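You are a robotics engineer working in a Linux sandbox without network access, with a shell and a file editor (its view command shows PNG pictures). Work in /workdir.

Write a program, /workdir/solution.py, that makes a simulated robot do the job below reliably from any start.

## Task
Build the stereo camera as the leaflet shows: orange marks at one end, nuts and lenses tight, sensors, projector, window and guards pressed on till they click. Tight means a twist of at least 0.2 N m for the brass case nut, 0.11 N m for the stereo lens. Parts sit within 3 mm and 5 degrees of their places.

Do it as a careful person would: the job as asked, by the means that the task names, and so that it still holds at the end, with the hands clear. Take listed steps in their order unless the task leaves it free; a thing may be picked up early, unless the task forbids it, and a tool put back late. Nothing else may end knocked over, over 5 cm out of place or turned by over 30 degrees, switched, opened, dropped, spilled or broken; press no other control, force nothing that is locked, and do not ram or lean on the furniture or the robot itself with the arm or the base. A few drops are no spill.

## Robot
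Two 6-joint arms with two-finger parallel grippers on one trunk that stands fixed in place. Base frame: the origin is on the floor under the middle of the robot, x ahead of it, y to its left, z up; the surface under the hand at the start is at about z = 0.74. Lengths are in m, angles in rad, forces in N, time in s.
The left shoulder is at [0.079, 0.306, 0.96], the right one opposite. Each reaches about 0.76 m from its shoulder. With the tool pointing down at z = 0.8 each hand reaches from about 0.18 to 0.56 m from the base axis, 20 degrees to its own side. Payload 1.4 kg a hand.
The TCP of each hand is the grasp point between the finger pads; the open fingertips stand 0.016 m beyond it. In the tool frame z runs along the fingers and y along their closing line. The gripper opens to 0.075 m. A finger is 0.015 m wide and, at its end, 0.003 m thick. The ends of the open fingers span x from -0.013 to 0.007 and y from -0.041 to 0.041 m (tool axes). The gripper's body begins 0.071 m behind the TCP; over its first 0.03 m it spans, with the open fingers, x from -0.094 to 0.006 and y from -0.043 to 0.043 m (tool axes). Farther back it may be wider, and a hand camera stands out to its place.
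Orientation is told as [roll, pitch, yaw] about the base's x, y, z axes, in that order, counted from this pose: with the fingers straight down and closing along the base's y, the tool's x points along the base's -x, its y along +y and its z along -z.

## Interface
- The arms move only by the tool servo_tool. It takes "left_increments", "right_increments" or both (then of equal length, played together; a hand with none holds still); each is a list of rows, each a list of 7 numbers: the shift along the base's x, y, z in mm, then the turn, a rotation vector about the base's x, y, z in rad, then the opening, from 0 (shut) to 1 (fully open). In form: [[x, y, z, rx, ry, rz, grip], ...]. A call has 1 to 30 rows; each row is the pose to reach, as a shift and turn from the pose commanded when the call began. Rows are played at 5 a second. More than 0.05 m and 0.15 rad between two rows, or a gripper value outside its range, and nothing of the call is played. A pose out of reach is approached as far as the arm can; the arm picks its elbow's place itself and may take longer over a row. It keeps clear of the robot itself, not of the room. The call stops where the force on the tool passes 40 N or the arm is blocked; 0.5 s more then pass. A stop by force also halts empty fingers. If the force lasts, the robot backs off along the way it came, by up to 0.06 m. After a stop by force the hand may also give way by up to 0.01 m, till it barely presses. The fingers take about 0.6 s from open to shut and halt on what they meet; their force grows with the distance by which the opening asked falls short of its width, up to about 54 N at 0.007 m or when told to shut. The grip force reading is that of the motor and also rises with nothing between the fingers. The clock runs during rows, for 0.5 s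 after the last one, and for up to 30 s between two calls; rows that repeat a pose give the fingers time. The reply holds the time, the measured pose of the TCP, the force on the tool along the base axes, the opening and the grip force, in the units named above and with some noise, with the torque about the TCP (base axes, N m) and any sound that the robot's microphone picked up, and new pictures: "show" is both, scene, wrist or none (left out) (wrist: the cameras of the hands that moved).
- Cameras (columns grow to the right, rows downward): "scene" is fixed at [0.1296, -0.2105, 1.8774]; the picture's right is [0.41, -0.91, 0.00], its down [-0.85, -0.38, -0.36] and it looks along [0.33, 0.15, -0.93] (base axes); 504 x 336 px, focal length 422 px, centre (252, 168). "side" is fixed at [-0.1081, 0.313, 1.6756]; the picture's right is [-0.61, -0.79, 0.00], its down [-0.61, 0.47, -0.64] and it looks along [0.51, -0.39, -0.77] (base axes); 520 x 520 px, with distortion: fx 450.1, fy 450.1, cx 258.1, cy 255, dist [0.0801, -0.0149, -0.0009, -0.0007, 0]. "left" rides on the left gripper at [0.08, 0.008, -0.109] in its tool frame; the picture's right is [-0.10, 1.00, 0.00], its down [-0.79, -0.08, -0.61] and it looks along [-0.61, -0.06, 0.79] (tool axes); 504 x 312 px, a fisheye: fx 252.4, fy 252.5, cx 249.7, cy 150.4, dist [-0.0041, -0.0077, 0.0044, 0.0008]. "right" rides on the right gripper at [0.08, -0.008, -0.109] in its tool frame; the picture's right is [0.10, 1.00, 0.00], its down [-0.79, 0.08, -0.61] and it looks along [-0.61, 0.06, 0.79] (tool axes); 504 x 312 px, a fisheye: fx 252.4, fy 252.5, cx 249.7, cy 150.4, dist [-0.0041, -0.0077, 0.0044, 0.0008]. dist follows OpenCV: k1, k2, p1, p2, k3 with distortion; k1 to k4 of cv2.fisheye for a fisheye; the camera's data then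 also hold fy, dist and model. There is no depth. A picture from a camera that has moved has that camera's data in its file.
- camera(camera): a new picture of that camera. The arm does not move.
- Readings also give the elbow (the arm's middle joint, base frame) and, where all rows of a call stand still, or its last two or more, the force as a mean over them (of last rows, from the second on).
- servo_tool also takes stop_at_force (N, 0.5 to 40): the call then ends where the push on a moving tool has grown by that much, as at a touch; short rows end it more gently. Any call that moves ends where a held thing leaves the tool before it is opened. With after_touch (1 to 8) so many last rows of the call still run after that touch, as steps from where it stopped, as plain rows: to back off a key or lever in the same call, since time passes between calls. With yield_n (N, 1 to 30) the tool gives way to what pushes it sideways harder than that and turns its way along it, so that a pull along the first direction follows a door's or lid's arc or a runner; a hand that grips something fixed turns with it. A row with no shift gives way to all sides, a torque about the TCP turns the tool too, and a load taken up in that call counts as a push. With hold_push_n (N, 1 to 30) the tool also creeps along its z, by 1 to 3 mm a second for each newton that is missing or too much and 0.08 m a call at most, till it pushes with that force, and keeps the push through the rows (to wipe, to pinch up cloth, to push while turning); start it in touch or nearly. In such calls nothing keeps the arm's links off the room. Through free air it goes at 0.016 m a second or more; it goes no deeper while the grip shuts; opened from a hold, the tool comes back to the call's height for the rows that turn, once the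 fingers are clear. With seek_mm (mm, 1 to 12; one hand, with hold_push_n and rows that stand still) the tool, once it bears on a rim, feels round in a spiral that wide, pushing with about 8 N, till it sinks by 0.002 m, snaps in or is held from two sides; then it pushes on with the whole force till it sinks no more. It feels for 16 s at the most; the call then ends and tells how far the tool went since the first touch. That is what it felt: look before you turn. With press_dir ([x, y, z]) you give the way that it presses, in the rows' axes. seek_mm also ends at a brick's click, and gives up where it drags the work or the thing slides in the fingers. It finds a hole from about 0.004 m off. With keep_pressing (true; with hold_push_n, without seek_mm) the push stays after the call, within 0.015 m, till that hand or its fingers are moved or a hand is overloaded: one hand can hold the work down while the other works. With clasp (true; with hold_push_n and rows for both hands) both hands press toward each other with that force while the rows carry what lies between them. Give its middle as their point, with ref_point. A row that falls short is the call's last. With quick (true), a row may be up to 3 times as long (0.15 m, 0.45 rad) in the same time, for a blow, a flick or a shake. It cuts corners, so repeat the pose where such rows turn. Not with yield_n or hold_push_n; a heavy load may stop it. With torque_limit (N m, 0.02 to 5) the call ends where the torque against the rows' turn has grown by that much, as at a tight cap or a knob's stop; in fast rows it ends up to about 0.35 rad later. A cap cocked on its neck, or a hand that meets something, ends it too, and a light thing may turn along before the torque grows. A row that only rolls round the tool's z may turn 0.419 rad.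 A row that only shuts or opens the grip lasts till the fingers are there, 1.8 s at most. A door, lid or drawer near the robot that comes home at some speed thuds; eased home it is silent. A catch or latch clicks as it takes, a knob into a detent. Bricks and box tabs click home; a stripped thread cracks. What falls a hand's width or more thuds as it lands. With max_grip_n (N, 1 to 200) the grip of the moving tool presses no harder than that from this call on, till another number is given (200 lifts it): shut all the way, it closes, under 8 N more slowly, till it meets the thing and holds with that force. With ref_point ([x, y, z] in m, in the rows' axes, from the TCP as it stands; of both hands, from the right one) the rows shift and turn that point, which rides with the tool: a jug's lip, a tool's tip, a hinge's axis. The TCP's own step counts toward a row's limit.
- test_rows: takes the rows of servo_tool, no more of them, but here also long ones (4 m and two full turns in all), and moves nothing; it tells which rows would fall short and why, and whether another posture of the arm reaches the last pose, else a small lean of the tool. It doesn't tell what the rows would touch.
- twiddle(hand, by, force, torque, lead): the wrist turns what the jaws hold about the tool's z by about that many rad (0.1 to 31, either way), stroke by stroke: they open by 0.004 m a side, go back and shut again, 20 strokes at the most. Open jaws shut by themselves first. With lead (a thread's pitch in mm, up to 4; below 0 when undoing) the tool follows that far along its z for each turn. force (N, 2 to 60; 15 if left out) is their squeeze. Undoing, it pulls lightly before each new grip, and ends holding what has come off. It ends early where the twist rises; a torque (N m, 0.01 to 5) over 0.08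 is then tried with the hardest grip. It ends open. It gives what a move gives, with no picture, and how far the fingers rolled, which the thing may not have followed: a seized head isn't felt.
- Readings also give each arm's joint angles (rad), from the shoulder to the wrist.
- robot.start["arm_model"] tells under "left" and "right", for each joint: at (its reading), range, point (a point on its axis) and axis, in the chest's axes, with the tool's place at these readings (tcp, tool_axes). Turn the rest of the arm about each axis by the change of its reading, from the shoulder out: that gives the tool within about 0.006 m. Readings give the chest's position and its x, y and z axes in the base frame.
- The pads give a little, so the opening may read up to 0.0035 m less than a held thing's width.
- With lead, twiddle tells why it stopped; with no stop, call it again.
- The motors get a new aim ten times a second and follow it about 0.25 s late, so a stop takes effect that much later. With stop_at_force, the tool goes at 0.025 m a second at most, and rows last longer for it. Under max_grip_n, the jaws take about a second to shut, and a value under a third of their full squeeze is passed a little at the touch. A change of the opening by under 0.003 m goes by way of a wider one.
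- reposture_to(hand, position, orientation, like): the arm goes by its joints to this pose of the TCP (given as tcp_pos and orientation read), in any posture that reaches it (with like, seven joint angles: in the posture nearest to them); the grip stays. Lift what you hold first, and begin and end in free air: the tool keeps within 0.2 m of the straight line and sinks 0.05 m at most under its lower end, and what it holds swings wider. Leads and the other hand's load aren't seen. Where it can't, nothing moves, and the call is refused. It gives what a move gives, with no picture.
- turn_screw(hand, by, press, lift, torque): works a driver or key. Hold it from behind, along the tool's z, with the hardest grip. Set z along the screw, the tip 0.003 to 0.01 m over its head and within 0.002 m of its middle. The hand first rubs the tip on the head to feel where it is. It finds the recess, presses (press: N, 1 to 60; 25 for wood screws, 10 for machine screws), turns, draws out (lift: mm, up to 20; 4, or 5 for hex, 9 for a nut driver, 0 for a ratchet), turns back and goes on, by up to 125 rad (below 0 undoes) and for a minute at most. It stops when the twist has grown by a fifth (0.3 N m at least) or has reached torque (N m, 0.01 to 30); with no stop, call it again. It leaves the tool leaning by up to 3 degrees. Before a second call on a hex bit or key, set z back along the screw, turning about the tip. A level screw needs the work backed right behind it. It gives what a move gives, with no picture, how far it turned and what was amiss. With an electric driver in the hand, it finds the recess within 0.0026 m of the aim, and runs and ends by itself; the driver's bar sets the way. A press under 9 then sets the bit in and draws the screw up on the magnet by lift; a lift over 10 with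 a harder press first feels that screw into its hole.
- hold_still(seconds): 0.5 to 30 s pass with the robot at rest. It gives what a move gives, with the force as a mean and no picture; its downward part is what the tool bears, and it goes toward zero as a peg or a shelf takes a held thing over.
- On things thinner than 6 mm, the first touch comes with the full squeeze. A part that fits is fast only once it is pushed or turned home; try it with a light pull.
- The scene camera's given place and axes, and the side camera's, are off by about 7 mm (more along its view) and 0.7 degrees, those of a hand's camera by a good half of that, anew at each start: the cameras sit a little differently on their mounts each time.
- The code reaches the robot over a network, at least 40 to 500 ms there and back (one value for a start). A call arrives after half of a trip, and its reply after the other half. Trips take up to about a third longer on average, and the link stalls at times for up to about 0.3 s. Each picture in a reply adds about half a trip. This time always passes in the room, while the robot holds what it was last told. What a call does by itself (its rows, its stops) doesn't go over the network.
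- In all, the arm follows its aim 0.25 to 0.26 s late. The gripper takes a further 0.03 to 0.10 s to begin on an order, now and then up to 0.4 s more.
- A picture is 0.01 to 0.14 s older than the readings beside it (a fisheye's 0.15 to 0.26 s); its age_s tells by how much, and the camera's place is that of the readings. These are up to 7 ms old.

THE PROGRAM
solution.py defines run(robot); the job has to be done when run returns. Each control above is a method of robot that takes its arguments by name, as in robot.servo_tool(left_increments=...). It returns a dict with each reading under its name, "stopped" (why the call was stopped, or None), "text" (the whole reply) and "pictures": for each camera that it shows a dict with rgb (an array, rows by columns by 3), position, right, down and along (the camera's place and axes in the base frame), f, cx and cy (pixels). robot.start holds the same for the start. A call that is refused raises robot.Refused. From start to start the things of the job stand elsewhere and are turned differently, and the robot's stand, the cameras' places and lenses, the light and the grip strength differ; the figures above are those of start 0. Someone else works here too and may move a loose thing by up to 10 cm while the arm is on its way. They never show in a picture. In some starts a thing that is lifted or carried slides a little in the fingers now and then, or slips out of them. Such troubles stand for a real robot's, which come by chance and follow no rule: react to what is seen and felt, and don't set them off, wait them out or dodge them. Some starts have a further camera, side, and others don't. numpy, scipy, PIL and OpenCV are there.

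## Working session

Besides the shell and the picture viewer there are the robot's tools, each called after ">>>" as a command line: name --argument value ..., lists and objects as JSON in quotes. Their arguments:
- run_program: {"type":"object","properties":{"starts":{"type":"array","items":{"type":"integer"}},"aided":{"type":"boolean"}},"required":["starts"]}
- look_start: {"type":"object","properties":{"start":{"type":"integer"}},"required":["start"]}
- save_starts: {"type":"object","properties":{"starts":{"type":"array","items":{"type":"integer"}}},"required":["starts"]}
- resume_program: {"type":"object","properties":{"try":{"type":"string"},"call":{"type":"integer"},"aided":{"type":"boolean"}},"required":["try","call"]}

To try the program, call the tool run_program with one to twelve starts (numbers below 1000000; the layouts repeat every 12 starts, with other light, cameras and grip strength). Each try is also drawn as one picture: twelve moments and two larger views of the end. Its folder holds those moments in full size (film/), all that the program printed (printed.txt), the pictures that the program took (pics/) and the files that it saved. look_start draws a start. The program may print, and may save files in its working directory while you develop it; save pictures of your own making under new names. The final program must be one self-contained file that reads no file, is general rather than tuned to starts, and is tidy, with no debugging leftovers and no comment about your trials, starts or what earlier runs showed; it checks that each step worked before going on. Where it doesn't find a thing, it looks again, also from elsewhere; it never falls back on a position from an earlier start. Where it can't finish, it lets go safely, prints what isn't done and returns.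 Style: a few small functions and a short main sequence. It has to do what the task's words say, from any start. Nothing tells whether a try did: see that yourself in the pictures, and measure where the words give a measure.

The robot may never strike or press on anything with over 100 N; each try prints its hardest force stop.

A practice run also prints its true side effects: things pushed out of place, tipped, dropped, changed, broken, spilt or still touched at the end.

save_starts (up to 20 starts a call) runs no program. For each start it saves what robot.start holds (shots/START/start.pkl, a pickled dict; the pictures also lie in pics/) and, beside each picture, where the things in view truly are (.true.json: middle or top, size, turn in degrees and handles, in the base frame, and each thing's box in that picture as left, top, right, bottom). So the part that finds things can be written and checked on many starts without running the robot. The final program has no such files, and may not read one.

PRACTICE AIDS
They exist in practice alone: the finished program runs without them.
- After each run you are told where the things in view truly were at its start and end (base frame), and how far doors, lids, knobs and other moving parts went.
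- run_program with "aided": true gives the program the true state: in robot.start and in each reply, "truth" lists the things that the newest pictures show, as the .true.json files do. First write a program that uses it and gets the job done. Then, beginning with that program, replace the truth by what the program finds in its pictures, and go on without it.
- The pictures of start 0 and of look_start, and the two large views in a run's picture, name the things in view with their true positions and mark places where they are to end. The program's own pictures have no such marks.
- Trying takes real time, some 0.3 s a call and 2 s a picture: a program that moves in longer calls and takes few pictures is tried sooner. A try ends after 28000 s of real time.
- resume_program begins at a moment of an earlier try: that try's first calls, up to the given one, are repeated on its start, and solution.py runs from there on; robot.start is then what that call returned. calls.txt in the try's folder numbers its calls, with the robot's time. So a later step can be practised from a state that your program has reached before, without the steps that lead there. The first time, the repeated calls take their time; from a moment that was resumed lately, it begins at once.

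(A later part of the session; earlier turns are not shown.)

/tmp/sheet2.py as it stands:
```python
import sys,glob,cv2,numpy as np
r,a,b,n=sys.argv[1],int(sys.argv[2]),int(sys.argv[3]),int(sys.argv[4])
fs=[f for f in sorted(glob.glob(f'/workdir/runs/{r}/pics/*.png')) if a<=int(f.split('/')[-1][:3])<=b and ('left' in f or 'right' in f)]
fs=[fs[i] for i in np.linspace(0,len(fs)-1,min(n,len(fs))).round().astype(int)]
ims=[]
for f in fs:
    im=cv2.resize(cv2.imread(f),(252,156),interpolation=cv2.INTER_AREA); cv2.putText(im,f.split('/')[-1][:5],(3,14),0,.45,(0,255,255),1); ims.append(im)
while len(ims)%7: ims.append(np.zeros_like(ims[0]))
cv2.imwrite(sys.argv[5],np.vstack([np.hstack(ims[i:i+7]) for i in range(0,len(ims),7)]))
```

View /tmp/a.png

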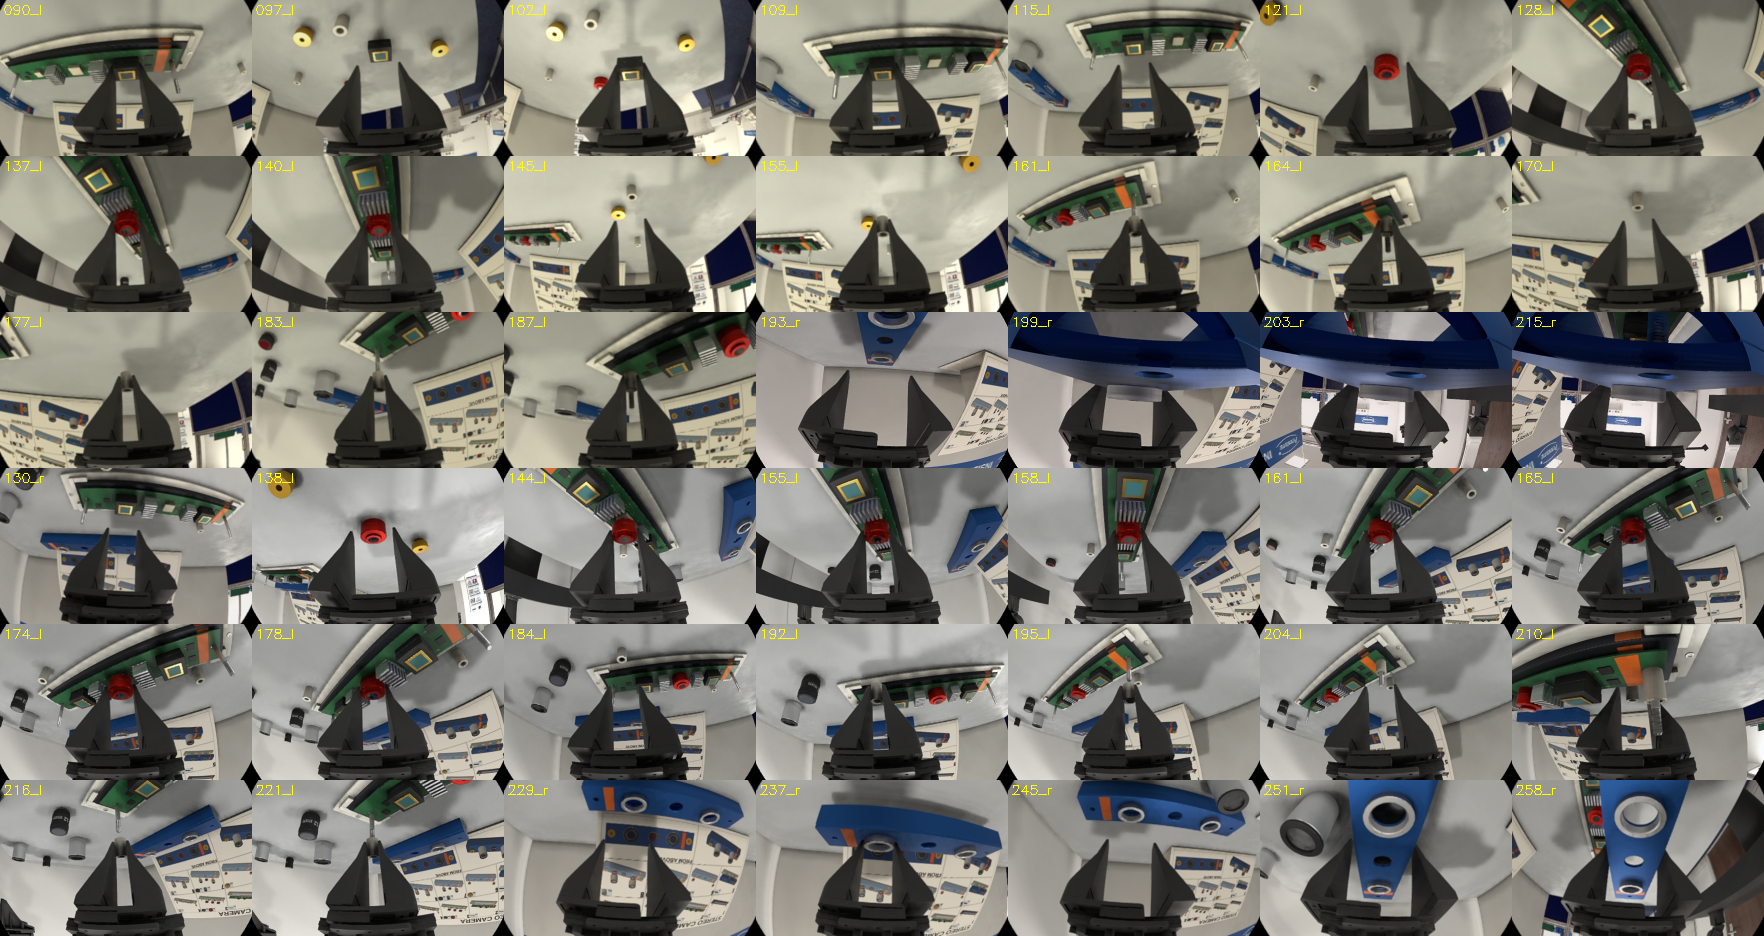

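View /tmp/b.png

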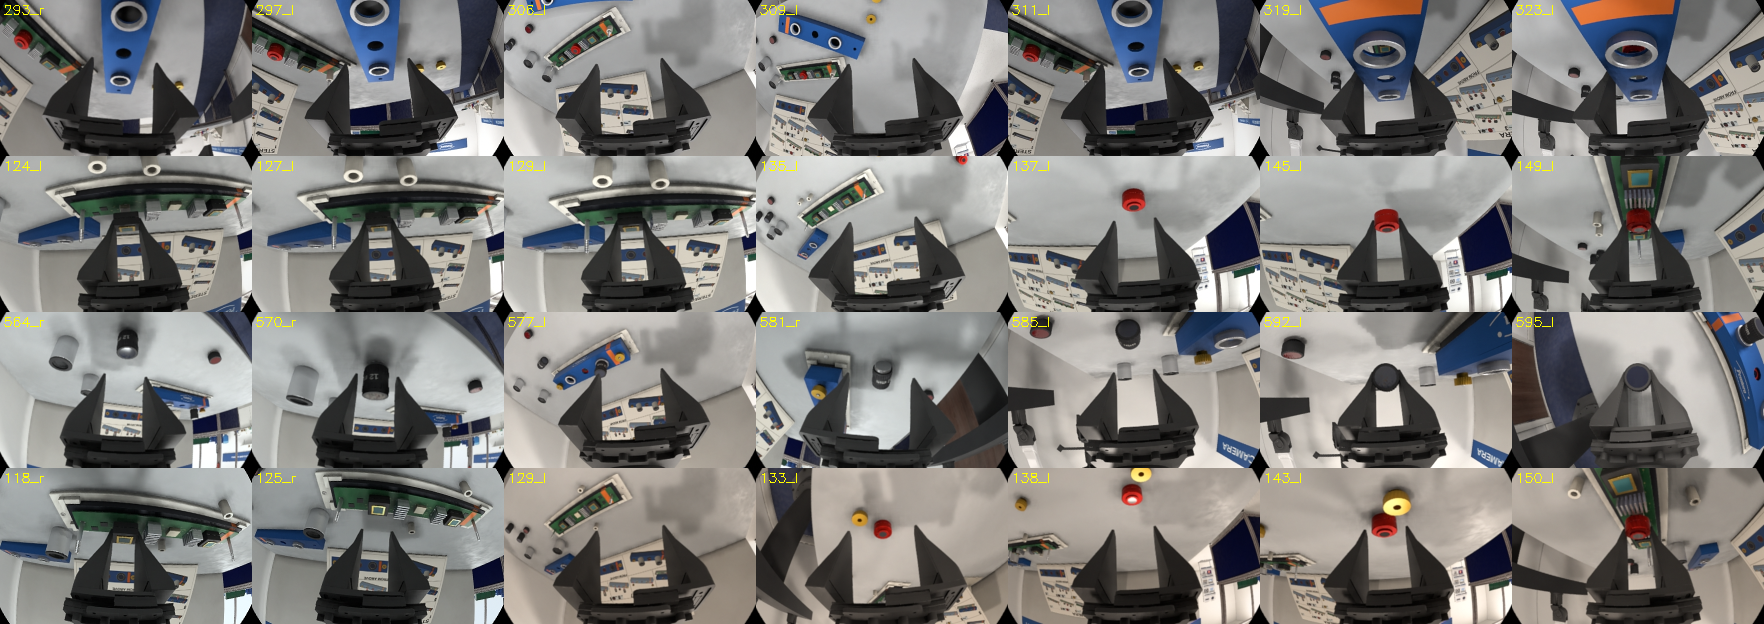

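```bash
cd /workdir; rm -f /tmp/c.png; python /tmp/sheet2.py 042_start4804 296 311 7 /tmp/b1.png; python /tmp/sheet2.py 042_start4807 569 590 14 /tmp/b2.png; python -c "
import cv2,numpy as np
cv2.imwrite('/tmp/c.png',np.vstack([cv2.imread(f'/tmp/b{i}.png') for i in (1,2)]))"; head -20 solution.py; grep -n "#" solution.py | grep -v "# -----" | cut -c1-170; grep -n -i "trial\|start [0-9]\|debug\|earlier run\|TODO" solution.py; cmp solution.py runs/042_start4811/solution.py && echo same
```

```text
"""Builds the stereo camera of the leaflet with two soft arms, guided by their hand cameras.

The parts are found by laying simple models of them on the pictures. One filter keeps track of them and of the errors
in the arms' readings, so that a held part can be lined up with its seat by sight. STEPS lists the leaflet's steps;
each is checked by sight, by its click or by its torque before the next one begins.
"""
import collections
import contextlib
import itertools
import math
import re

import cv2
import numpy as np
from scipy.linalg import block_diag
from scipy.spatial.transform import Rotation

MM = 0.001
TABLE_Z = 0.74
SIDE = {"left": 1, "right": -1}
127:JOINT_MARGIN = np.array([0.1, 0.1, 0, 0.16, 0.1, 0.1])  # by this much a joint may meet its end before it reads so
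320:# One finger's outline in the tool frame, y counted from its pad: down the outer side, round the tip, up the inner side.
324:PAD = np.array([-2.5, 0, 10]) * MM  # where the pads bear
335:# Edge points of a model, their pixels and normals, the colour step across them, and whether that may be reversed.
723:    in_hand = thing.parent is camera.parent and thing.kind not in LONG_KINDS  # its picture, and so its error, is always the same
760:STIFFNESS = np.array([80, 80, 80, 10, 10, 10])  # of the joints, N m per rad
761:FRICTION = np.array([3, 8, 8, 8, 5, 5]) * MM  # how far each joint may rest off its command, rad
762:SWAYING_ELBOW = 0.6  # with its elbow straighter than this, an arm sways for seconds
1081:FALLEN_TILTS = np.radians([-131, -41, 22, 49, 112, 139, 202, -68])  # against the thing's own axis
1083:HOVER = 0.058  # clears every part that stands on the table, and every seat's studs
1131:END_GRIP = Grip(70, 56, 14, [0])  # an upturned shell is turned over by this one
1133:                         [-135, -145], [-135, -170], [-135, -195]]) * MM  # x and z in the tool frame
1136:WALL = Model(box(720, 0, 100, 600, -700, 700, WHITE))  # at the bench's right end, in the plate's frame
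1207:        squared = middle @ twist([0, 0, 0, -roll, 0, 0]) @ inverse(middle)  # as the jaws will set a long thing that lies askew
1297:# Stances of the left hand from which its camera sees its half of the table; the right hand's are mirrored.
1302:# The same for the plate, counted from it.
1305:LEAFLET_GAP, LEAFLET_LEAN = 0.115, 0.4  # the leaflet leans back from at least this far behind the plate
1306:TABLE_EDGE = 0.26  # the table reaches a little farther than this from the plate toward the robot
1307:BENCH = np.array([[-0.225, -0.48], [LEAFLET_GAP, 0.52]])  # the room for parts, from the plate
1345:        self.busy, self.fallen = self.arms[0], set()  # the arm that moved last, and the kinds of which one may have fallen over
1653:    if arm.width < opening - 1.2 * MM:  # the fingers press on the part's neighbours, and would lift them
1783:# A part's seat lies at x and z on its base; on the way down the part has to pass rims this high above it (mm).
1798:# Tries to get past a rim: how far beside the seat to aim (mm), and how hard to land (N).
1800:SEAT_VIEWS = np.array([[-0.04, 0.04, 0.14, -0.2, 0.2], [-0.03, 0.05, 0.11, -0.8, 0.35]])  # from the seat
1870:    relief = np.clip(0.4 * arm.torque, -0.08, 0.08) * clicks  # turns a twisted part back to the middle of its play
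same
```

View /tmp/c.png

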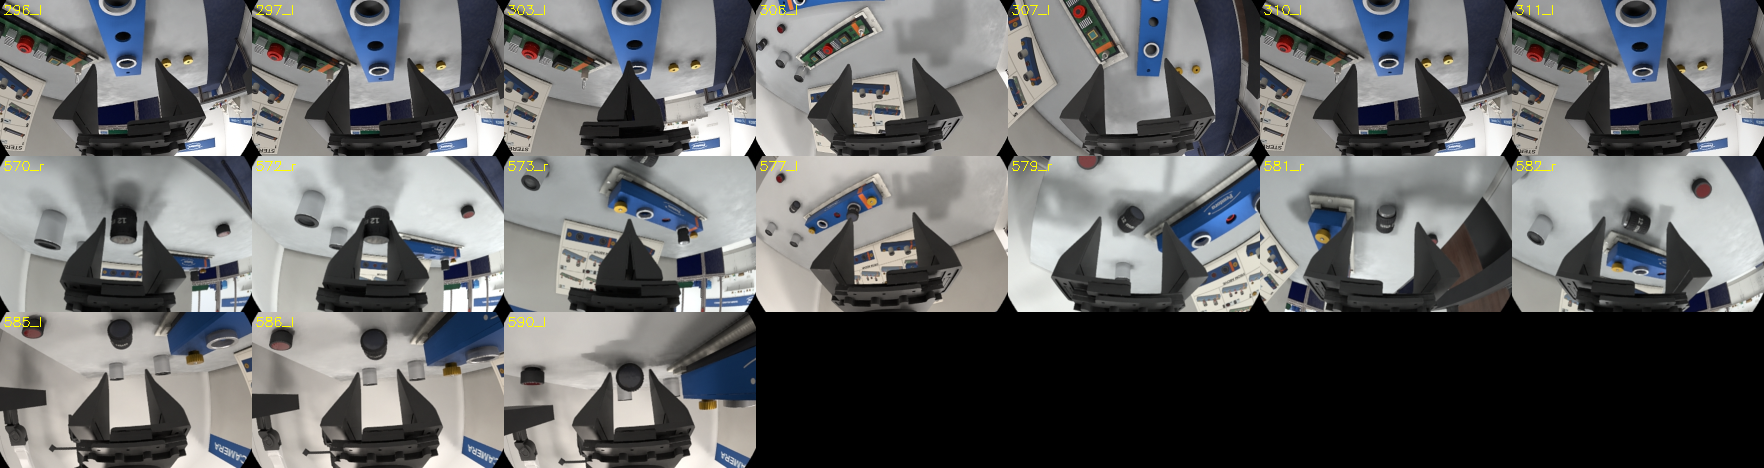

